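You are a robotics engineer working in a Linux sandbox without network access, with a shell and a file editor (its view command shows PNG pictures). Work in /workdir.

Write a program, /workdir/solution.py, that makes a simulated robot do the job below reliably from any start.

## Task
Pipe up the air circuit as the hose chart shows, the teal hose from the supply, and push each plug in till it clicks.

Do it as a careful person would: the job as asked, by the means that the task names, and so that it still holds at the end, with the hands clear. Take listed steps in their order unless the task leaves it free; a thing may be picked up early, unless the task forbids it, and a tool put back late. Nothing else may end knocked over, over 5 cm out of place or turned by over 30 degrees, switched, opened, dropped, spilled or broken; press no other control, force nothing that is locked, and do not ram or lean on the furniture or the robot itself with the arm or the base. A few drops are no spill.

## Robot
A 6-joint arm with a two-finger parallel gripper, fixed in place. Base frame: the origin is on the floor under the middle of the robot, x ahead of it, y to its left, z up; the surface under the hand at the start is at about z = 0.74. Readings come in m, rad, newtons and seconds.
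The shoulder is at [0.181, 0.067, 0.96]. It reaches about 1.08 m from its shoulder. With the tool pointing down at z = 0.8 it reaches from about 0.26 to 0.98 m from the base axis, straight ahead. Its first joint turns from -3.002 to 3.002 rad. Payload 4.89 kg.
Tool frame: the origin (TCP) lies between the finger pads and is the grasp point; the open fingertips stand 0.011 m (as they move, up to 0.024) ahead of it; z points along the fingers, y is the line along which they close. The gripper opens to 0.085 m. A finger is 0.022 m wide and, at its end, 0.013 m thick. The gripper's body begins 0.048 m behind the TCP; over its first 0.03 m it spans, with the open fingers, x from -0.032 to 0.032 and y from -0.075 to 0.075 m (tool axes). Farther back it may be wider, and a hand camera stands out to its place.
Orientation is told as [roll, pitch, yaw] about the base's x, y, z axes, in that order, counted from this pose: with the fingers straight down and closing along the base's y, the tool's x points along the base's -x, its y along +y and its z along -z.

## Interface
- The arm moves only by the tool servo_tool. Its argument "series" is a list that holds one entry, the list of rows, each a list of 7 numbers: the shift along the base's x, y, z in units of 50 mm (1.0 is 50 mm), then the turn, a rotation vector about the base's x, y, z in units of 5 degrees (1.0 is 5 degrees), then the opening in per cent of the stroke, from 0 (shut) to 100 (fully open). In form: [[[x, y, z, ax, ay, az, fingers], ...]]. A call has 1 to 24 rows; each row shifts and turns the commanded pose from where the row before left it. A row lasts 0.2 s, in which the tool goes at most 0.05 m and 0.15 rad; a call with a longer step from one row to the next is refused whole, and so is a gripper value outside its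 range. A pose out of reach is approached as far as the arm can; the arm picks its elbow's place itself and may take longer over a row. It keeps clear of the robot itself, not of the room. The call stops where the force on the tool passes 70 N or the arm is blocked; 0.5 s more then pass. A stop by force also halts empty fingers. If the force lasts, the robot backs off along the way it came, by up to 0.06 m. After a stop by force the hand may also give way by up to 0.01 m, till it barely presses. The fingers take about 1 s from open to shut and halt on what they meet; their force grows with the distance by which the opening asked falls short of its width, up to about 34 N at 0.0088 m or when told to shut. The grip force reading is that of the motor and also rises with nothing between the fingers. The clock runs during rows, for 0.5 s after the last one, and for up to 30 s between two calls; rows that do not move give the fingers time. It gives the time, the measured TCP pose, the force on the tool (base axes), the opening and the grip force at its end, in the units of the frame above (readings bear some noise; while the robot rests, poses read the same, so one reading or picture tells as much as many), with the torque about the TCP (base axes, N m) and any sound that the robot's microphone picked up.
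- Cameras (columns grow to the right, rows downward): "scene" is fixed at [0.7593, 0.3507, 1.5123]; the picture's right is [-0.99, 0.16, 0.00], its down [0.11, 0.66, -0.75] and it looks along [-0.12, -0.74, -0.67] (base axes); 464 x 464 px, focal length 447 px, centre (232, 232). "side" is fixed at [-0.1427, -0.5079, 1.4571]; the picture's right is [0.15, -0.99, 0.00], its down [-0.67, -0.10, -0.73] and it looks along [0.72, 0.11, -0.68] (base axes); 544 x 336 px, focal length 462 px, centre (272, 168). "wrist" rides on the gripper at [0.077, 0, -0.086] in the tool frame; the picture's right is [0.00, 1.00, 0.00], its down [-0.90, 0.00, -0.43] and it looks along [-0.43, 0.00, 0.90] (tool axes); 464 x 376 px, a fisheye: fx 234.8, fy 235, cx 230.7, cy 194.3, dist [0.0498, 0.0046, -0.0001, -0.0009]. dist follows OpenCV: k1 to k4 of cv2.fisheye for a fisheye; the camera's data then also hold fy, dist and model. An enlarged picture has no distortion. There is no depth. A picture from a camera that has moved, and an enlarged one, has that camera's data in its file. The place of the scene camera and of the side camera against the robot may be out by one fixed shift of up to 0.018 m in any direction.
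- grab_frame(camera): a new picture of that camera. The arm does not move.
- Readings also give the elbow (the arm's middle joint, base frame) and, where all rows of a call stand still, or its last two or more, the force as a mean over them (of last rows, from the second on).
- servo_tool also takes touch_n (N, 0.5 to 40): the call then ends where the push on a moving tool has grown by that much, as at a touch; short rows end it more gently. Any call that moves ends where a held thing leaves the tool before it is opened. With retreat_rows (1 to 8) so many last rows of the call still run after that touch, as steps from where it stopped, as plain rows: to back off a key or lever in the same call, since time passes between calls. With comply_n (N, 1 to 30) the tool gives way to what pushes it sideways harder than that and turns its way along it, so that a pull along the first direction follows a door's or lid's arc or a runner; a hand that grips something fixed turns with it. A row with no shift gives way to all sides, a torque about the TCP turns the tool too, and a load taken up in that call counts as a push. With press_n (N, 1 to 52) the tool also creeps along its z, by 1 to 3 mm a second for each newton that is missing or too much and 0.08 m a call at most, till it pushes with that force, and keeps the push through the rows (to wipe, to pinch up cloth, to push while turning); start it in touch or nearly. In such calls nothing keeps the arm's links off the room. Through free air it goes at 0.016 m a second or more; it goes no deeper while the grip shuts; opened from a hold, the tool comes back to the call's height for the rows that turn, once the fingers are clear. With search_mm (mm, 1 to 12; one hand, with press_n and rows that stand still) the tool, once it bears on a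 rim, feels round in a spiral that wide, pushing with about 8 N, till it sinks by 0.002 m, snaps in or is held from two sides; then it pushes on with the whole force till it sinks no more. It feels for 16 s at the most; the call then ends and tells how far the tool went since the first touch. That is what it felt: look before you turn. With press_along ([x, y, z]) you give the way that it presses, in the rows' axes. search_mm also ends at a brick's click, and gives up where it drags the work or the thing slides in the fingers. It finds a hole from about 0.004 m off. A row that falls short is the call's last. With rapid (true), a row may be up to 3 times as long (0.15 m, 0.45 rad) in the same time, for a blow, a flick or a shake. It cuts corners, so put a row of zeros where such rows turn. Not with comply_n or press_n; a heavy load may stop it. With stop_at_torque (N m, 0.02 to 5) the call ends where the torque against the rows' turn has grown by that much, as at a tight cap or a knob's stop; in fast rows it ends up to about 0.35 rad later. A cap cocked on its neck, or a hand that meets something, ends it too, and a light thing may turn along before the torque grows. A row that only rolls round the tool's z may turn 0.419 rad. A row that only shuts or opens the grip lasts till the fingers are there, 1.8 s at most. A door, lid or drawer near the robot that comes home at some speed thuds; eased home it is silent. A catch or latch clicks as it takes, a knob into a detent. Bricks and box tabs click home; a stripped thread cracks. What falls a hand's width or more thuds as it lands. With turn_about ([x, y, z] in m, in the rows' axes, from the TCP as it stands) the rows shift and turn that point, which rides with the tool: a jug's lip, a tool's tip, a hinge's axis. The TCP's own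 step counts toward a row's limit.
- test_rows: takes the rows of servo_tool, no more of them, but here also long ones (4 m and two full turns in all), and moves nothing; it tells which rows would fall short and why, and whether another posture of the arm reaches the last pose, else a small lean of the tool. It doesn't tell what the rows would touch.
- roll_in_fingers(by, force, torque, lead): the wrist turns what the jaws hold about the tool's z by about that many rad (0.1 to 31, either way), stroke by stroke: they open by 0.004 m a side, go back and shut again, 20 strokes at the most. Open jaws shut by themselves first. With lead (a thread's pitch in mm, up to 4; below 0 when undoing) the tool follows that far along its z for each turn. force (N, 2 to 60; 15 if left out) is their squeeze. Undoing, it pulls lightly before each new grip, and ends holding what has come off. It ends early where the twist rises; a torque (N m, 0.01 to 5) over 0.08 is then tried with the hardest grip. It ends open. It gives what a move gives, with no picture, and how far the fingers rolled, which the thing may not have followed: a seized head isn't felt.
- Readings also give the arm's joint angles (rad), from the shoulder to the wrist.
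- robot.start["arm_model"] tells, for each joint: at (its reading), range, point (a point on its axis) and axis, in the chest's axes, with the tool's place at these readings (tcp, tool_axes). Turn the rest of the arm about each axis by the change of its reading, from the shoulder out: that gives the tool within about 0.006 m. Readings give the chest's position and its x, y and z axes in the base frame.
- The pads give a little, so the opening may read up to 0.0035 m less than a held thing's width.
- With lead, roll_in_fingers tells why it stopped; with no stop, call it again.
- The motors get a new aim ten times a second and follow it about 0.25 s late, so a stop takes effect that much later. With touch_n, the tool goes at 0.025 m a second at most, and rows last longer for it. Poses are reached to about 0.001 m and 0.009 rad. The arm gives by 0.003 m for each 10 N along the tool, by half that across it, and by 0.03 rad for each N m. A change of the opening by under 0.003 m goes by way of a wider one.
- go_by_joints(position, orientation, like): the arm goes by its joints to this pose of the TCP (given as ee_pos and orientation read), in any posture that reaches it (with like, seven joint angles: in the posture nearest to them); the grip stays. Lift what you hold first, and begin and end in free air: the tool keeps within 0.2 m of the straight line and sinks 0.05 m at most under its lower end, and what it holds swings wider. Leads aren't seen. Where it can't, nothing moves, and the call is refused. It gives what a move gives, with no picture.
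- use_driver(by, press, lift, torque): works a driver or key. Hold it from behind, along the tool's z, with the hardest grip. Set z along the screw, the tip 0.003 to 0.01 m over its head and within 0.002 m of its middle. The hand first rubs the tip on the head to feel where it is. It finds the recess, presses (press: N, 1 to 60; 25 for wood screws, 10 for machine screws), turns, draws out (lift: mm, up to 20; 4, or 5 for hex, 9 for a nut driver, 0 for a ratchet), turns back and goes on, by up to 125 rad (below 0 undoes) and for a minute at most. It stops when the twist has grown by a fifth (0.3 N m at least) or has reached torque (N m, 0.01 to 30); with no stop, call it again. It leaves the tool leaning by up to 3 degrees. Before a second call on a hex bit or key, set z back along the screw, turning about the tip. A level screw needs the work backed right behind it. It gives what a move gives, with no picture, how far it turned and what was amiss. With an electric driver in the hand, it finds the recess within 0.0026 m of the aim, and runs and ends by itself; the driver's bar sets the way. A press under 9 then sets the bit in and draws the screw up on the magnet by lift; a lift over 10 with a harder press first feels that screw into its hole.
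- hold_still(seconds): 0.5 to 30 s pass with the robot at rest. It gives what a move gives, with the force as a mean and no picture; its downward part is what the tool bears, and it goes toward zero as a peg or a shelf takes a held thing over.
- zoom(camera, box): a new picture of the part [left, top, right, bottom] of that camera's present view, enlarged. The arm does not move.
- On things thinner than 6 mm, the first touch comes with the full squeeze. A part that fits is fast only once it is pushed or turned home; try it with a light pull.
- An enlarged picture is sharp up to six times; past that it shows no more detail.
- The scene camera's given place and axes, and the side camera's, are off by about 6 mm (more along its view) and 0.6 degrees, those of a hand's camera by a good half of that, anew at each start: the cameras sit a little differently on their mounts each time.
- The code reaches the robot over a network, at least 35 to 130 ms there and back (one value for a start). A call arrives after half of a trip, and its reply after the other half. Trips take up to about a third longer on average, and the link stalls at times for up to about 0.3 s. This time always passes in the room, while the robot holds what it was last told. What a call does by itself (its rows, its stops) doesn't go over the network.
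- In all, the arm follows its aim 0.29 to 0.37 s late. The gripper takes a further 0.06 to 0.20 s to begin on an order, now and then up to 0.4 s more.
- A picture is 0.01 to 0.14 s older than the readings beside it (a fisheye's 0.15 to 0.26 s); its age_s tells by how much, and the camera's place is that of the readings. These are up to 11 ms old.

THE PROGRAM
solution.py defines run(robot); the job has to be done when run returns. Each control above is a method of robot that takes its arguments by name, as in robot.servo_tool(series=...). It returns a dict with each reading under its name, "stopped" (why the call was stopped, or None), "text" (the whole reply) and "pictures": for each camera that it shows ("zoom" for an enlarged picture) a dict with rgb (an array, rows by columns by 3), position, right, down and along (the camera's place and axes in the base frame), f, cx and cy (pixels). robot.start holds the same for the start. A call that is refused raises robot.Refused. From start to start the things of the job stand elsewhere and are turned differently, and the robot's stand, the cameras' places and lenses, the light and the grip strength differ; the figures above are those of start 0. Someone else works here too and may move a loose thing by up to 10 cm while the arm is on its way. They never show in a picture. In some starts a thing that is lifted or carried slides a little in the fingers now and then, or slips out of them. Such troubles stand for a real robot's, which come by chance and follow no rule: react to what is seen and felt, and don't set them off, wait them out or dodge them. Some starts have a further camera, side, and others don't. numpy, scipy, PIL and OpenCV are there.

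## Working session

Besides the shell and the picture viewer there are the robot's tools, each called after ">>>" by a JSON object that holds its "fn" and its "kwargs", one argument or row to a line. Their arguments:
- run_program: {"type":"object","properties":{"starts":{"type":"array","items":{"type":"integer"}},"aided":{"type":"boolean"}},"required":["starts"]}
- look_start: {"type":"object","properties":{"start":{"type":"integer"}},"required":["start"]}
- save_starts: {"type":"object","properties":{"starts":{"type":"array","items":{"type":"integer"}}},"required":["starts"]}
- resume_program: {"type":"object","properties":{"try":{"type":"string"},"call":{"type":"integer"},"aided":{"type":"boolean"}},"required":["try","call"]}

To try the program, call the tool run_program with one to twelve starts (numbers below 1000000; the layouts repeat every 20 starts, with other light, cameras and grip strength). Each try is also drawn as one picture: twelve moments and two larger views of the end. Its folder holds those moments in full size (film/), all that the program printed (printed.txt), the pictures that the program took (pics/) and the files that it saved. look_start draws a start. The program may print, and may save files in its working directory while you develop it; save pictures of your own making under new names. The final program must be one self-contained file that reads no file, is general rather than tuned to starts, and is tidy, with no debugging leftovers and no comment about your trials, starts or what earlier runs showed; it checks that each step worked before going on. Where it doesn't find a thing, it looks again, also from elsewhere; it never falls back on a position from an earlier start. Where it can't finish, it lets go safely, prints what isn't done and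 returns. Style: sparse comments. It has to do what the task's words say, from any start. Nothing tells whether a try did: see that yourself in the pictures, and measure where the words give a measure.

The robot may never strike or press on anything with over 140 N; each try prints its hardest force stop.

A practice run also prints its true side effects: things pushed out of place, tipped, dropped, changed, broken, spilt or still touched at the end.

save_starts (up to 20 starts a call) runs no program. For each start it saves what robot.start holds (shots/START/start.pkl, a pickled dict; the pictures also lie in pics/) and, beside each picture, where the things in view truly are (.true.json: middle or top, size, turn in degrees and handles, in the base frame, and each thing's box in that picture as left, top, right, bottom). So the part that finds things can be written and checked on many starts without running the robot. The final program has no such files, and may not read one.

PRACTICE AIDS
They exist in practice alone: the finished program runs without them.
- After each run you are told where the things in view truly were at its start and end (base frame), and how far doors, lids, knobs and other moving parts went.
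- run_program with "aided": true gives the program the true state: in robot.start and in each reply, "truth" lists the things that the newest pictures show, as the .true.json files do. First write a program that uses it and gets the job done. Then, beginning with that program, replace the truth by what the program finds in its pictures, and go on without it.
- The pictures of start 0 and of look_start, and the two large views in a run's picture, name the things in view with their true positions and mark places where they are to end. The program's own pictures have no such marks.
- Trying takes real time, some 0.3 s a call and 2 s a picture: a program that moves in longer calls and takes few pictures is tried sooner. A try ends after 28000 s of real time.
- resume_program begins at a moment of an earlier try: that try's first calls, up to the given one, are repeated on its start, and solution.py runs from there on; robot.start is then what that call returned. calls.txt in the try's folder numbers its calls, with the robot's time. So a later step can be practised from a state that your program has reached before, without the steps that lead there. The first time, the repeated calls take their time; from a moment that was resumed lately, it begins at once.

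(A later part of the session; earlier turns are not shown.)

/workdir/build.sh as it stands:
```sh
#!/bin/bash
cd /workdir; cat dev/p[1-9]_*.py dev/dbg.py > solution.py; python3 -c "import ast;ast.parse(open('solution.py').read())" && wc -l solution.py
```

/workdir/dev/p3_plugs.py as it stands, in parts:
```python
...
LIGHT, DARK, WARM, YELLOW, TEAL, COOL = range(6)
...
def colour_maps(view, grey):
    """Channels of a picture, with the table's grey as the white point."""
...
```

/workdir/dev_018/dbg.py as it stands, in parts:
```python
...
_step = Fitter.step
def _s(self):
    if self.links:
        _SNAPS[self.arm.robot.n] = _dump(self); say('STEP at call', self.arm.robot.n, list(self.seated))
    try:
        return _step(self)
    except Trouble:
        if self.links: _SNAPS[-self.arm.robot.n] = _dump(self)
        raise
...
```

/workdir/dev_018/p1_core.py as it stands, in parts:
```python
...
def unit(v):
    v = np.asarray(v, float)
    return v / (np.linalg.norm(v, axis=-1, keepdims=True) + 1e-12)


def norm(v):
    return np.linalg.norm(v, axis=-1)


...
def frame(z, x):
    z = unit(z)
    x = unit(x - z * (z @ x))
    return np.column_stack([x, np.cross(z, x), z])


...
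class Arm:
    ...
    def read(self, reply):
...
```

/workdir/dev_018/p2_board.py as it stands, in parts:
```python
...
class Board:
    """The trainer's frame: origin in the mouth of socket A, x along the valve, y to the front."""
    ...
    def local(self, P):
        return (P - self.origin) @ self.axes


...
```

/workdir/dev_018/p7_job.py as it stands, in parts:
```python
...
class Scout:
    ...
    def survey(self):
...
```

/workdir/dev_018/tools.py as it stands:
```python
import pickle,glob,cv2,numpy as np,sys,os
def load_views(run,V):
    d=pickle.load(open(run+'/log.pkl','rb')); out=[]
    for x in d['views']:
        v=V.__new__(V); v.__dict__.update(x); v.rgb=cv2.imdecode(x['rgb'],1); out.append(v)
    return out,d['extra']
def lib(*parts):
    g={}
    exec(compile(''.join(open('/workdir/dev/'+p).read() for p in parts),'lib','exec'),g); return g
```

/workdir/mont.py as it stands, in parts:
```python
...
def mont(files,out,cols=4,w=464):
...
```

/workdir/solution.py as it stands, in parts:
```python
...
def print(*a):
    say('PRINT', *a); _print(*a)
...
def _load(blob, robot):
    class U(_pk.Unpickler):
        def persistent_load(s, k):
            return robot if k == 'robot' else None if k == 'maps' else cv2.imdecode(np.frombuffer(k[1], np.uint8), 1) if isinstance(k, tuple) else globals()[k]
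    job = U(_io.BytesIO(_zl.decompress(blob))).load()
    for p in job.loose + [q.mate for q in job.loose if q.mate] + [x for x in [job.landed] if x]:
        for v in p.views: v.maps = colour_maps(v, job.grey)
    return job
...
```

View /workdir/tmp/a.png

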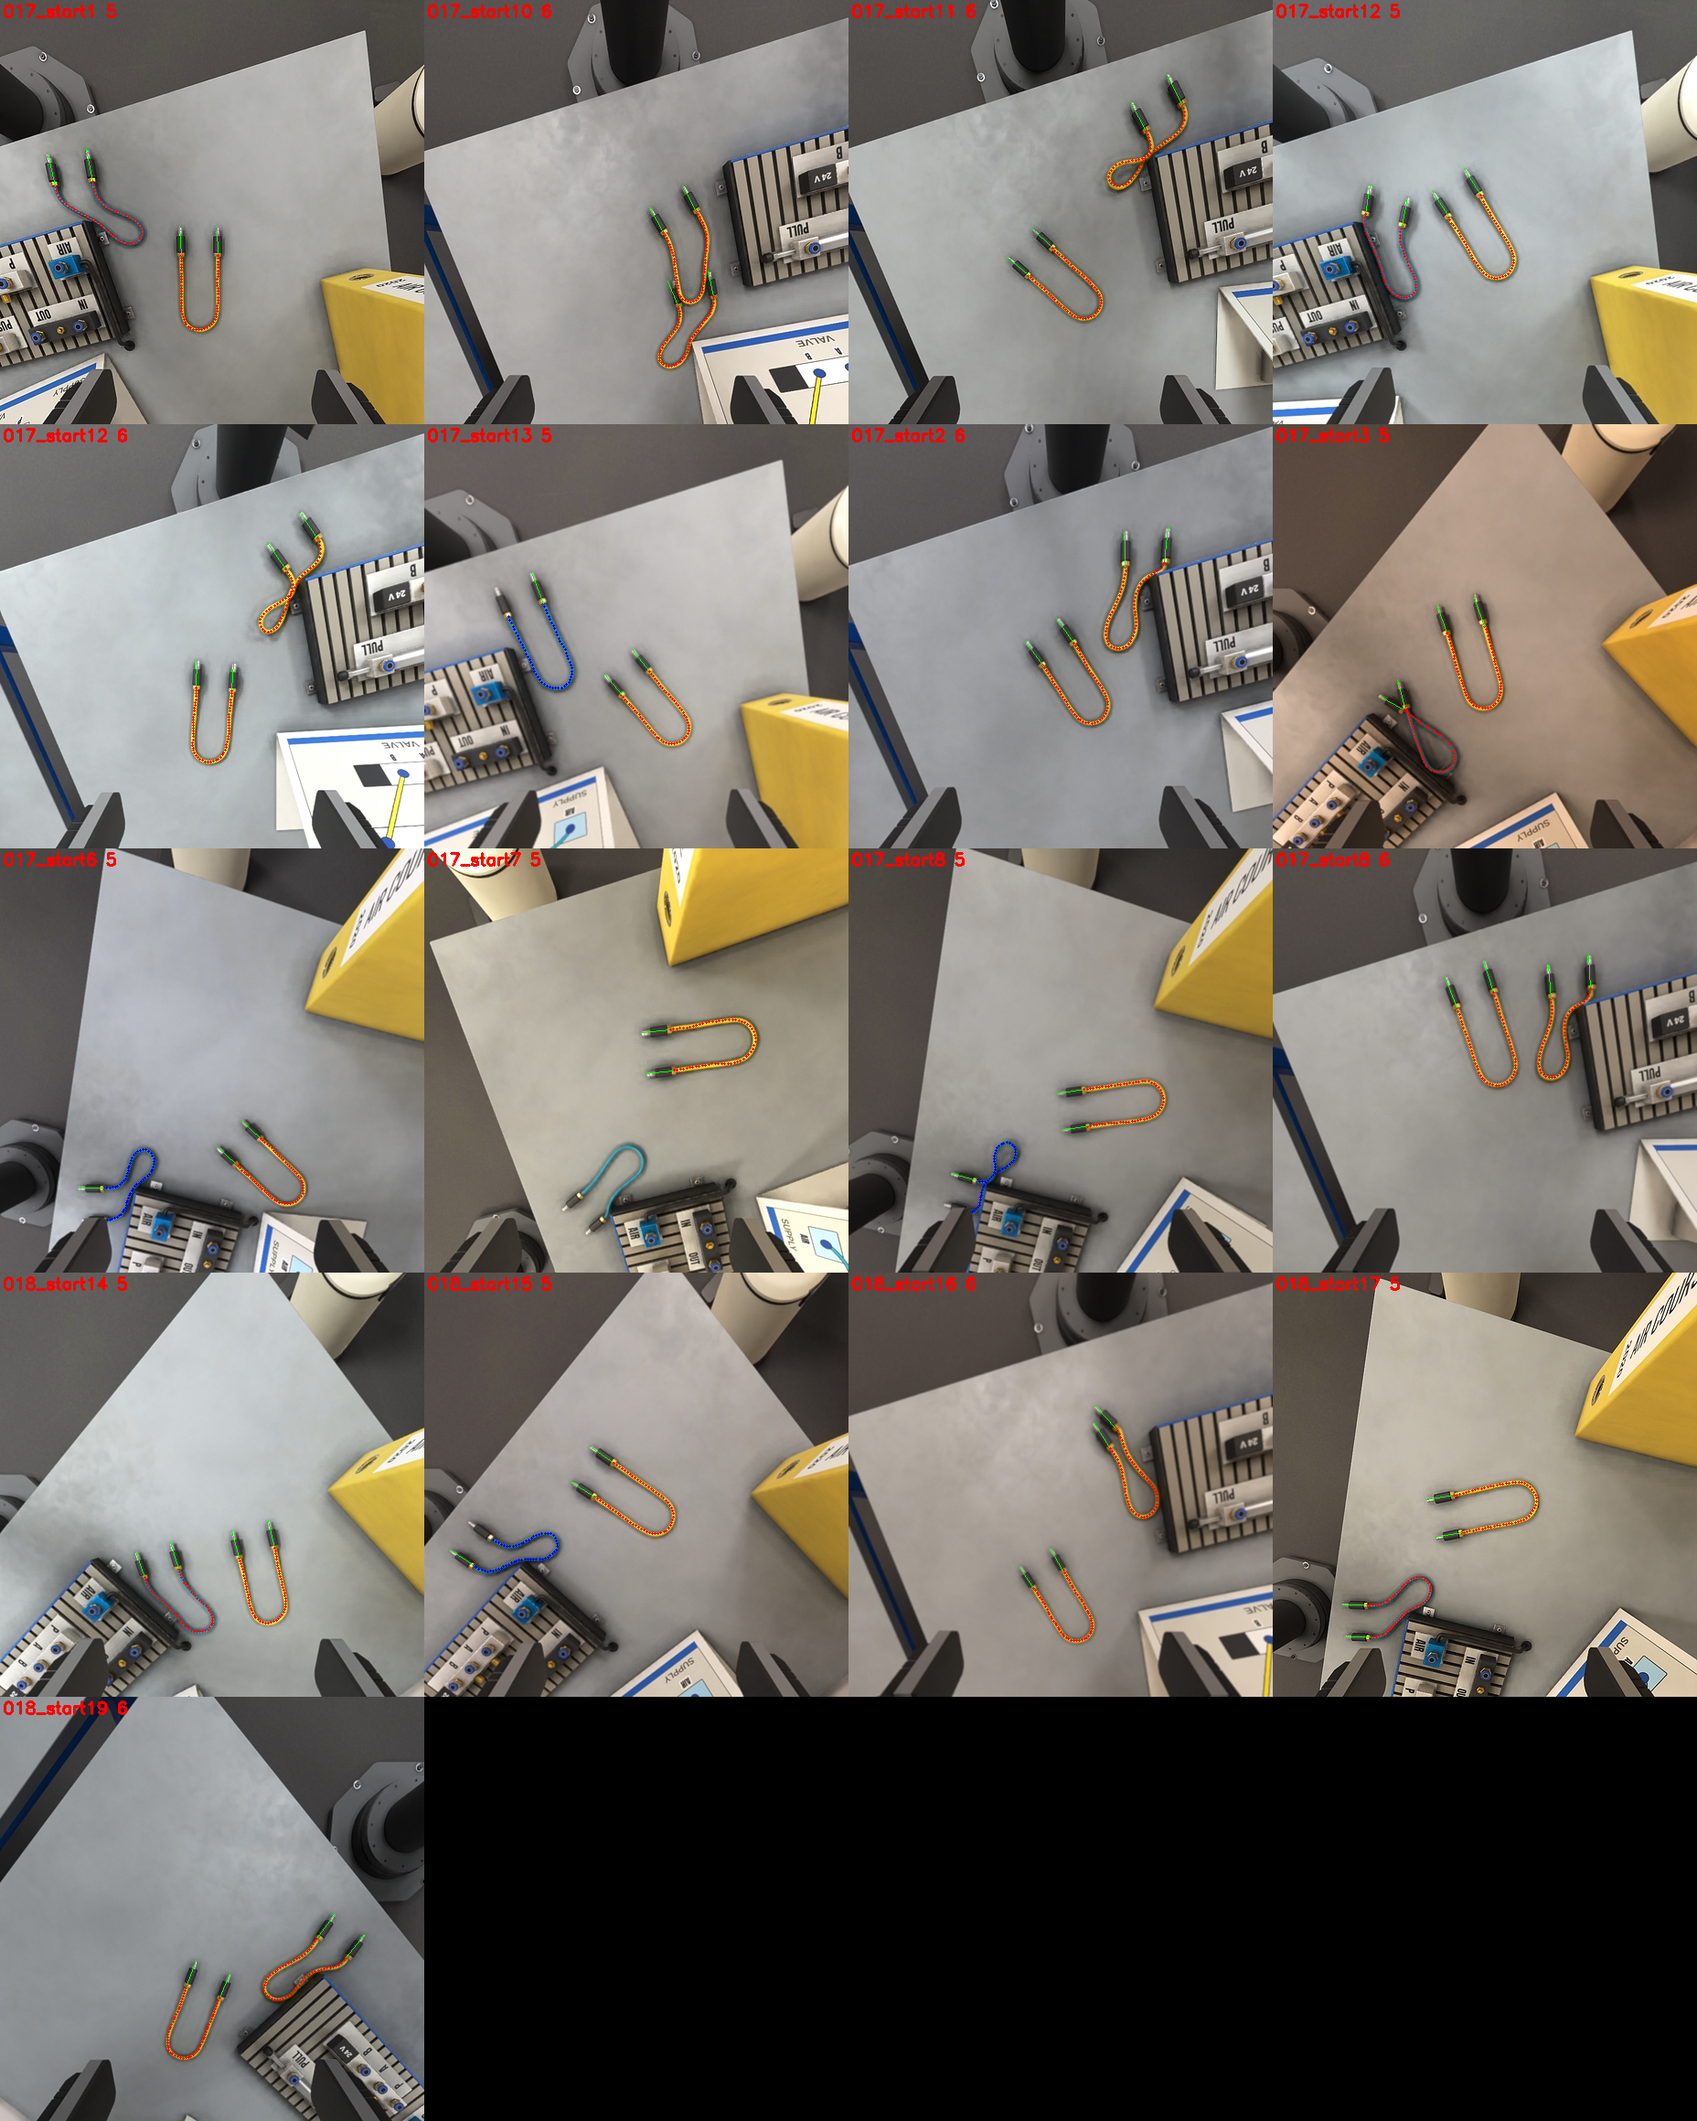

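View /workdir/tmp/b.png

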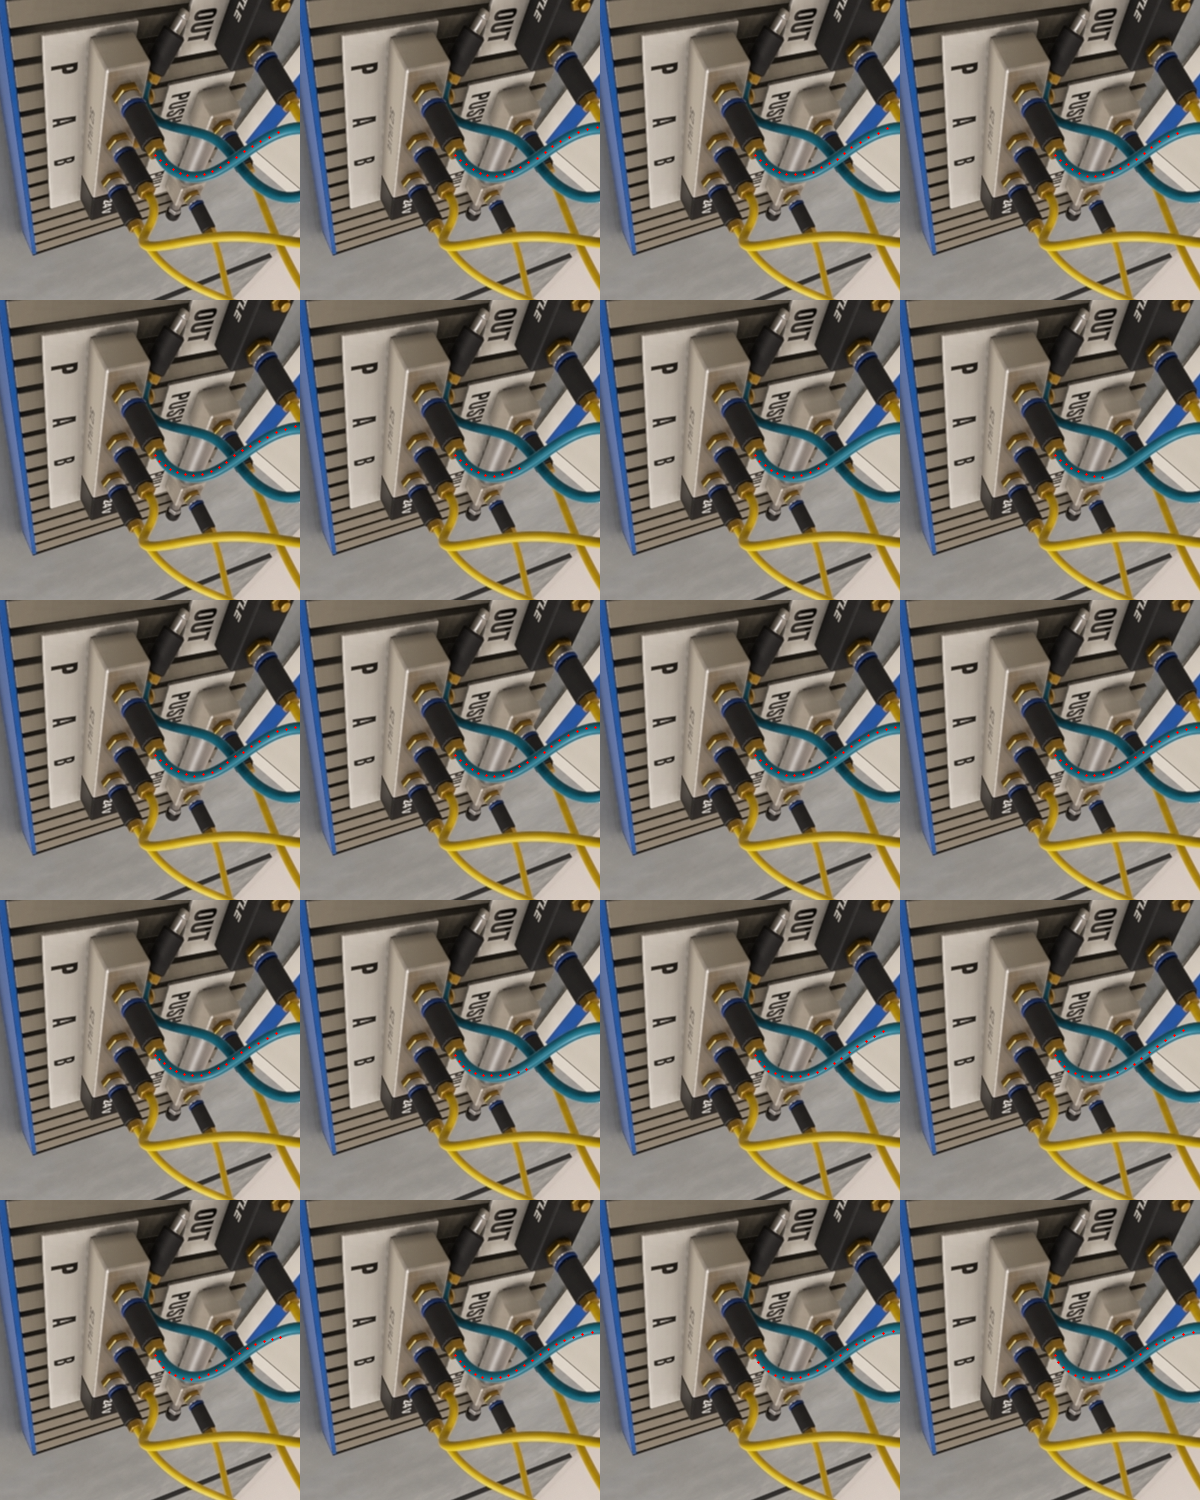

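```bash
cd /workdir && cat > dev/t30.py <<'E'
import sys,time,pickle,itertools; sys.path.insert(0,'dev'); sys.path.insert(0,'.')
from tools import *
from mont import mont
g=lib('p1_core.py','p2_board.py','p3_plugs.py','p4_space.py','p5_chart.py','p6_plan.py'); globals().update(g)
ims=[]
V,e=load_views('runs/017_start8',View); b=Board(e['origin'],e['yaw'])
for k in (57,58,59,60):
    v=V[k]; v.maps=colour_maps(v,e['grey']); ims+=[v.rgb[...,::-1],np.uint8(255*np.dstack([v.maps[...,TEAL],v.maps[...,TEAL],v.maps[...,YELLOW]]))]
for run,box in (('017_start7',(100,290)),('017_start13',(30,130)),('018_start15',(0,230)),('017_start6',(40,300))):
    V,e=load_views('runs/'+run,View); v=V[5]; v.maps=colour_maps(v,e['grey']); x,y=box
    ims+=[v.rgb[y:y+150,x:x+150,::-1],np.uint8(255*np.dstack([v.maps[...,TEAL],v.maps[...,DARK],v.maps[...,YELLOW]]))[y:y+150,x:x+150]]
mont(ims,'tmp/a.png',4,464)
E
python3 dev/t30.py
```

```text
(no output)
```

View /workdir/tmp/a.png

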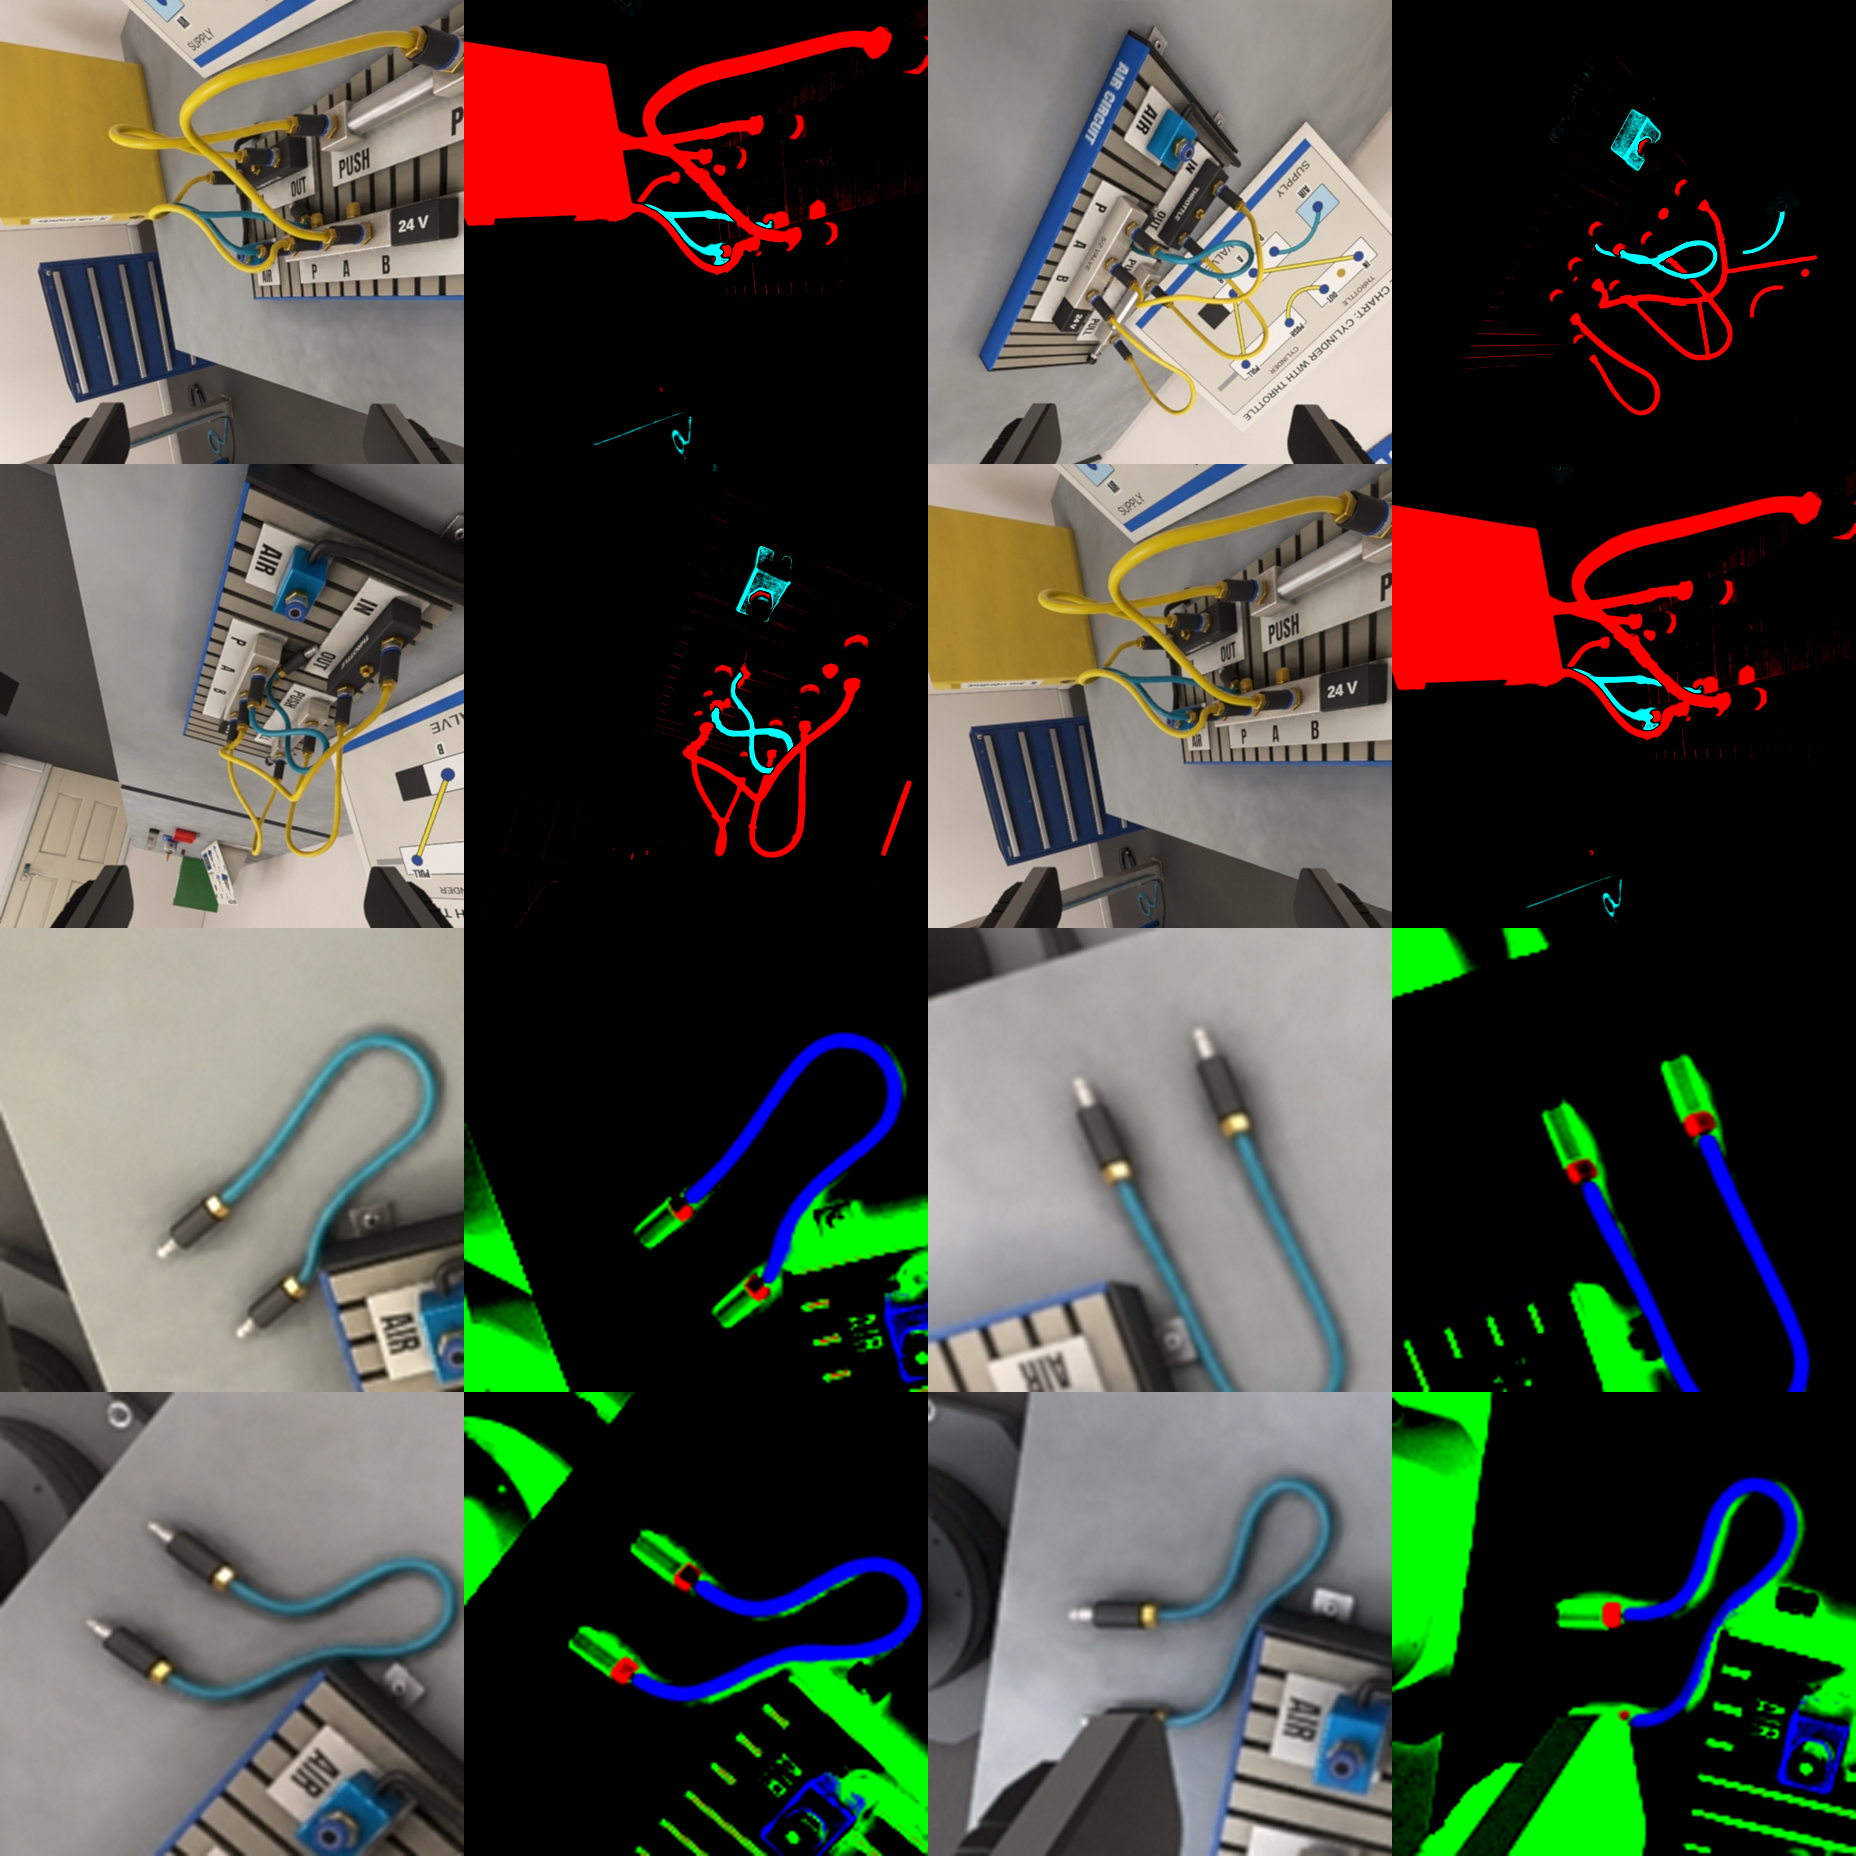

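```bash
cd /workdir && cat > dev/t31.py <<'E'
import sys,time,pickle,re,glob; sys.path.insert(0,'dev'); sys.path.insert(0,'.')
import numpy as np
src=open('solution.py').read(); g={'__name__':'sol'}; exec(compile(src,'sol','exec'),g); globals().update({k:v for k,v in g.items() if not k.startswith('__') and k!='print'})
data=[]
for run in sorted(glob.glob('runs/01[78]_*')):
    d=pickle.load(open(run+'/log.pkl','rb')); step=None
    for l in open(run+'/trace.txt'):
        m=re.search(r'STEP at call (\d+)',l)
        if m: step=int(m.group(1)); chosen=None
        m=re.search(r'chose \S+ <. \[([^]]*)\].*> (-?[\d.]+)$',l)
        if m: chosen=np.array(m.group(1).split(),float)/1000; bend=float(m.group(2))
        m=re.search(r'hangs \[([^]]*)\] \[([^]]*)\] (\S+)',l)
        if m and chosen is not None:
            job=_load(d['snaps'][step],None)
            p=min(job.loose,key=lambda p:norm(job.board.local(p.centre)-chosen))
            data.append((run[5:],p.colour,p.centre,p.way,p.hose,np.array(m.group(1).split(),float),np.array(m.group(2).split(),float),bend,float(m.group(3)))); chosen=None
pickle.dump(data,open('tmp/hangs.pkl','wb')); print(len(data))
E
python3 dev/t31.py
cat > dev/t32.py <<'E'
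import pickle,numpy as np,sys
from scipy import ndimage
sys.path.insert(0,'dev'); from tools import *
g=lib('p1_core.py','p2_board.py','p3_plugs.py'); globals().update(g)
np.set_printoptions(suppress=True,precision=0,linewidth=200)
data=pickle.load(open('tmp/hangs.pkl','rb'))
def hang(way,hose,soft,w):
    d=unit(np.diff(hose,axis=0)); s=np.sum(d[:len(d)*3//4],0); side=frame(way,s)[:,0]
    rest=ndimage.gaussian_filter1d(np.unwrap(np.arctan2(d@side,-d@way)),1,mode='nearest')
    rest=np.interp(np.linspace(0,len(rest)-1,58),np.arange(len(rest)),rest)
    rest=np.r_[rest,[rest[-1]]*4]; a=rest.copy(); mass=np.r_[np.full(58,w),0,0,0,1]
    for _ in range(200):
        x=0.005*np.cumsum(np.sin(a)); 
        moment=np.cumsum((mass*x)[::-1])[::-1]-np.cumsum(mass[::-1])[::-1]*np.r_[0,x[:-1]]
        moment[58:]=0
        a+=0.1*(rest+soft*np.cumsum(moment)-a)
    return 5*np.sum(np.sin(a)),5*np.sum(np.cos(a))+19,np.degrees(a[-1])-180
def meas(r):
    o=r[5]; return np.abs(o[1]) if np.sign(o[1])==np.sign(r[7]) else -np.abs(o[1]),o[2]
best=[]
for w in (0,0.01,0.02,0.04,0.1):
  for soft in np.geomspace(0.03,1,12):
    e=np.array([np.array(hang(r[3],r[4],soft,w)[:2])-meas(r) for r in data[::2]])
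    best.append((np.mean(np.abs(e)),w,soft))
print(sorted(best)[:5]); _,w,soft=min(best)
for r in data: print(r[0],r[1],np.array(hang(r[3],r[4],soft,w)),np.array(meas(r)),'x%.0f'%r[5][0],'tilt %.0f'%np.degrees(np.arccos(-r[6][2])),r[8])
E
python3 dev/t32.py
```

```text
Traceback (most recent call last):
  File "/workdir/dev/t31.py", line 14, in <module>
    job=_load(d['snaps'][step],None)
              ~~~~~~~~~~^^^^^^
KeyError: None
Traceback (most recent call last):
  File "/workdir/dev/t32.py", line 6, in <module>
    data=pickle.load(open('tmp/hangs.pkl','rb'))
                     ~~~~^^^^^^^^^^^^^^^^^^^^^^
FileNotFoundError: [Errno 2] No such file or directory: 'tmp/hangs.pkl'
```

```bash
cd /workdir && sed -i 's/if m and chosen is not None:/if m and chosen is not None and step:/' dev/t31.py && python3 - <<'E'
s=open('dev/dbg.py').read()
s=s.replace('''def _s(self):
    if self.links:
''','''def _s(self):
    if not self.links: self.survey()
    if self.links:
''')
open('dev/dbg.py','w').write(s)
E
python3 dev/t31.py; python3 dev/t32.py
```

```text
Traceback (most recent call last):
  File "/workdir/dev/t31.py", line 15, in <module>
    p=min(job.loose,key=lambda p:norm(job.board.local(p.centre)-chosen))
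ValueError: min() iterable argument is empty
Traceback (most recent call last):
  File "/workdir/dev/t32.py", line 6, in <module>
    data=pickle.load(open('tmp/hangs.pkl','rb'))
                     ~~~~^^^^^^^^^^^^^^^^^^^^^^
FileNotFoundError: [Errno 2] No such file or directory: 'tmp/hangs.pkl'
```

```bash
cd /workdir && python3 - <<'E'
s=open('dev/t31.py').read()
s=s.replace("            p=min(job.loose,key=lambda p:norm(job.board.local(p.centre)-chosen))\n","            ps=[p for p in job.loose if norm(job.board.local(p.centre)-chosen)<0.012]\n            if not ps: continue\n            p=ps[0]\n")
open('dev/t31.py','w').write(s)
E
python3 dev/t31.py; python3 dev/t32.py
```

```text
40
[(np.float64(6.418377073185717), 0.02, np.float64(0.5285827126739676)), (np.float64(7.68202049215725), 0.01, np.float64(0.5285827126739676)), (np.float64(9.03342187827701), 0, np.float64(0.727036940377838)), (np.float64(9.84064792804034), 0.04, np.float64(0.384299158159099)), (np.float64(10.392903850946741), 0.01, np.float64(0.727036940377838))]
017_start1 yellow [ 52. -59.  18.] [ 51. -50.] x-6 tilt 14 1.71
017_start1 yellow [ 51. -57.  19.] [ 52. -50.] x-7 tilt 14 1.67
017_start1 teal [  67. -102.    1.] [ 73. -94.] x-4 tilt 0 1.64
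017_start10 yellow [  71. -100.   -2.] [ 73. -90.] x-3 tilt 0 1.73
017_start10 yellow [ 53. -62.  19.] [ 51. -50.] x-7 tilt 14 1.41
017_start10 teal [ 52. -62.  20.] [ 47. -47.] x1 tilt 16 1.5
017_start11 yellow [ 49. -54.  18.] [ 51. -50.] x-6 tilt 14 1.69
017_start11 yellow [  55.  -83. -366.] [ 59. -87.] x8 tilt 18 1.43
017_start11 teal [ 53. -59.  20.] [ 53. -57.] x-16 tilt 28 1.46
017_start12 yellow [ 53. -63.  16.] [ 50. -50.] x-7 tilt 14 1.63
017_start12 yellow [ 53. -61.  16.] [ 53. -58.] x-25 tilt 34 1.33
017_start12 yellow [  59.  -84. -362.] [ 67. -96.] x2 tilt 14 1.58
017_start12 teal [  5. -39.  19.] [  8. -32.] x-10 tilt 24 1.67
017_start13 yellow [ 54. -63.  19.] [ 53. -52.] x-10 tilt 14 1.7
017_start13 teal [ 49. -56.  16.] [ 48. -47.] x-8 tilt 16 1.45
017_start2 yellow [ 78. -70.  12.] [ 83. -60.] x-9 tilt 8 1.49
017_start2 yellow [ 50. -58.  20.] [ 51. -93.] x-37 tilt 14 1.31
017_start3 yellow [ 52. -52.  21.] [ 51. -53.] x-10 tilt 16 1.63
017_start3 yellow [ 50. -56.  18.] [ 50. -51.] x-8 tilt 16 1.7
017_start5 yellow [ 51. -55.  18.] [ 52. -51.] x-8 tilt 14 1.76
017_start5 yellow [ 53. -62.  15.] [ 53. -52.] x-7 tilt 18 1.73
017_start5 teal [ 52. -65.  14.] [ 49. -50.] x-6 tilt 14 1.42
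017_start6 yellow [ 35. -61.  26.] [ 48. -89.] x29 tilt 20 1.49
017_start6 teal [  65. -100.    1.] [ 74. -98.] x-10 tilt 0 1.6
017_start8 yellow [ 78. -75.  13.] [ 82. -69.] x-8 tilt 11 1.69
017_start8 teal [ 40. -93. -10.] [ 20. -80.] x-4 tilt 46 1.65
017_start9 yellow [ 51. -57.  18.] [ 52. -52.] x-9 tilt 16 1.49
017_start9 yellow [ 56. -65.  19.] [ 51. -49.] x-6 tilt 14 1.4
017_start9 teal [ 52. -58.  16.] [ 40. -46.] x6 tilt 39 1.19
018_start14 yellow [ 51. -58.  19.] [ 51. -49.] x-6 tilt 14 1.67
018_start14 teal [ 19. -35.  22.] [ 16. -33.] x-11 tilt 26 1.54
018_start15 yellow [ 50. -54.  15.] [ 53. -52.] x-8 tilt 14 1.65
018_start15 yellow [ 51. -60.  17.] [ 53. -52.] x-10 tilt 16 1.19
018_start16 yellow [ 53. -60.  21.] [ 52. -52.] x-10 tilt 16 1.69
018_start17 yellow [ 55. -64.  19.] [ 49. -48.] x-1 tilt 20 1.53
018_start18 yellow [ 52. -57.  18.] [ 52. -51.] x-9 tilt 16 1.74
018_start18 teal [ 54. -60.  15.] [ 52. -52.] x-14 tilt 16 1.69
018_start19 yellow [ 52. -60.  15.] [ 52. -52.] x-7 tilt 14 1.77
018_start19 yellow [ 50. -57.  18.] [ 52. -50.] x-8 tilt 16 1.77
018_start19 teal [ 52. -60.  18.] [ 52. -53.] x-10 tilt 18 1.63
```

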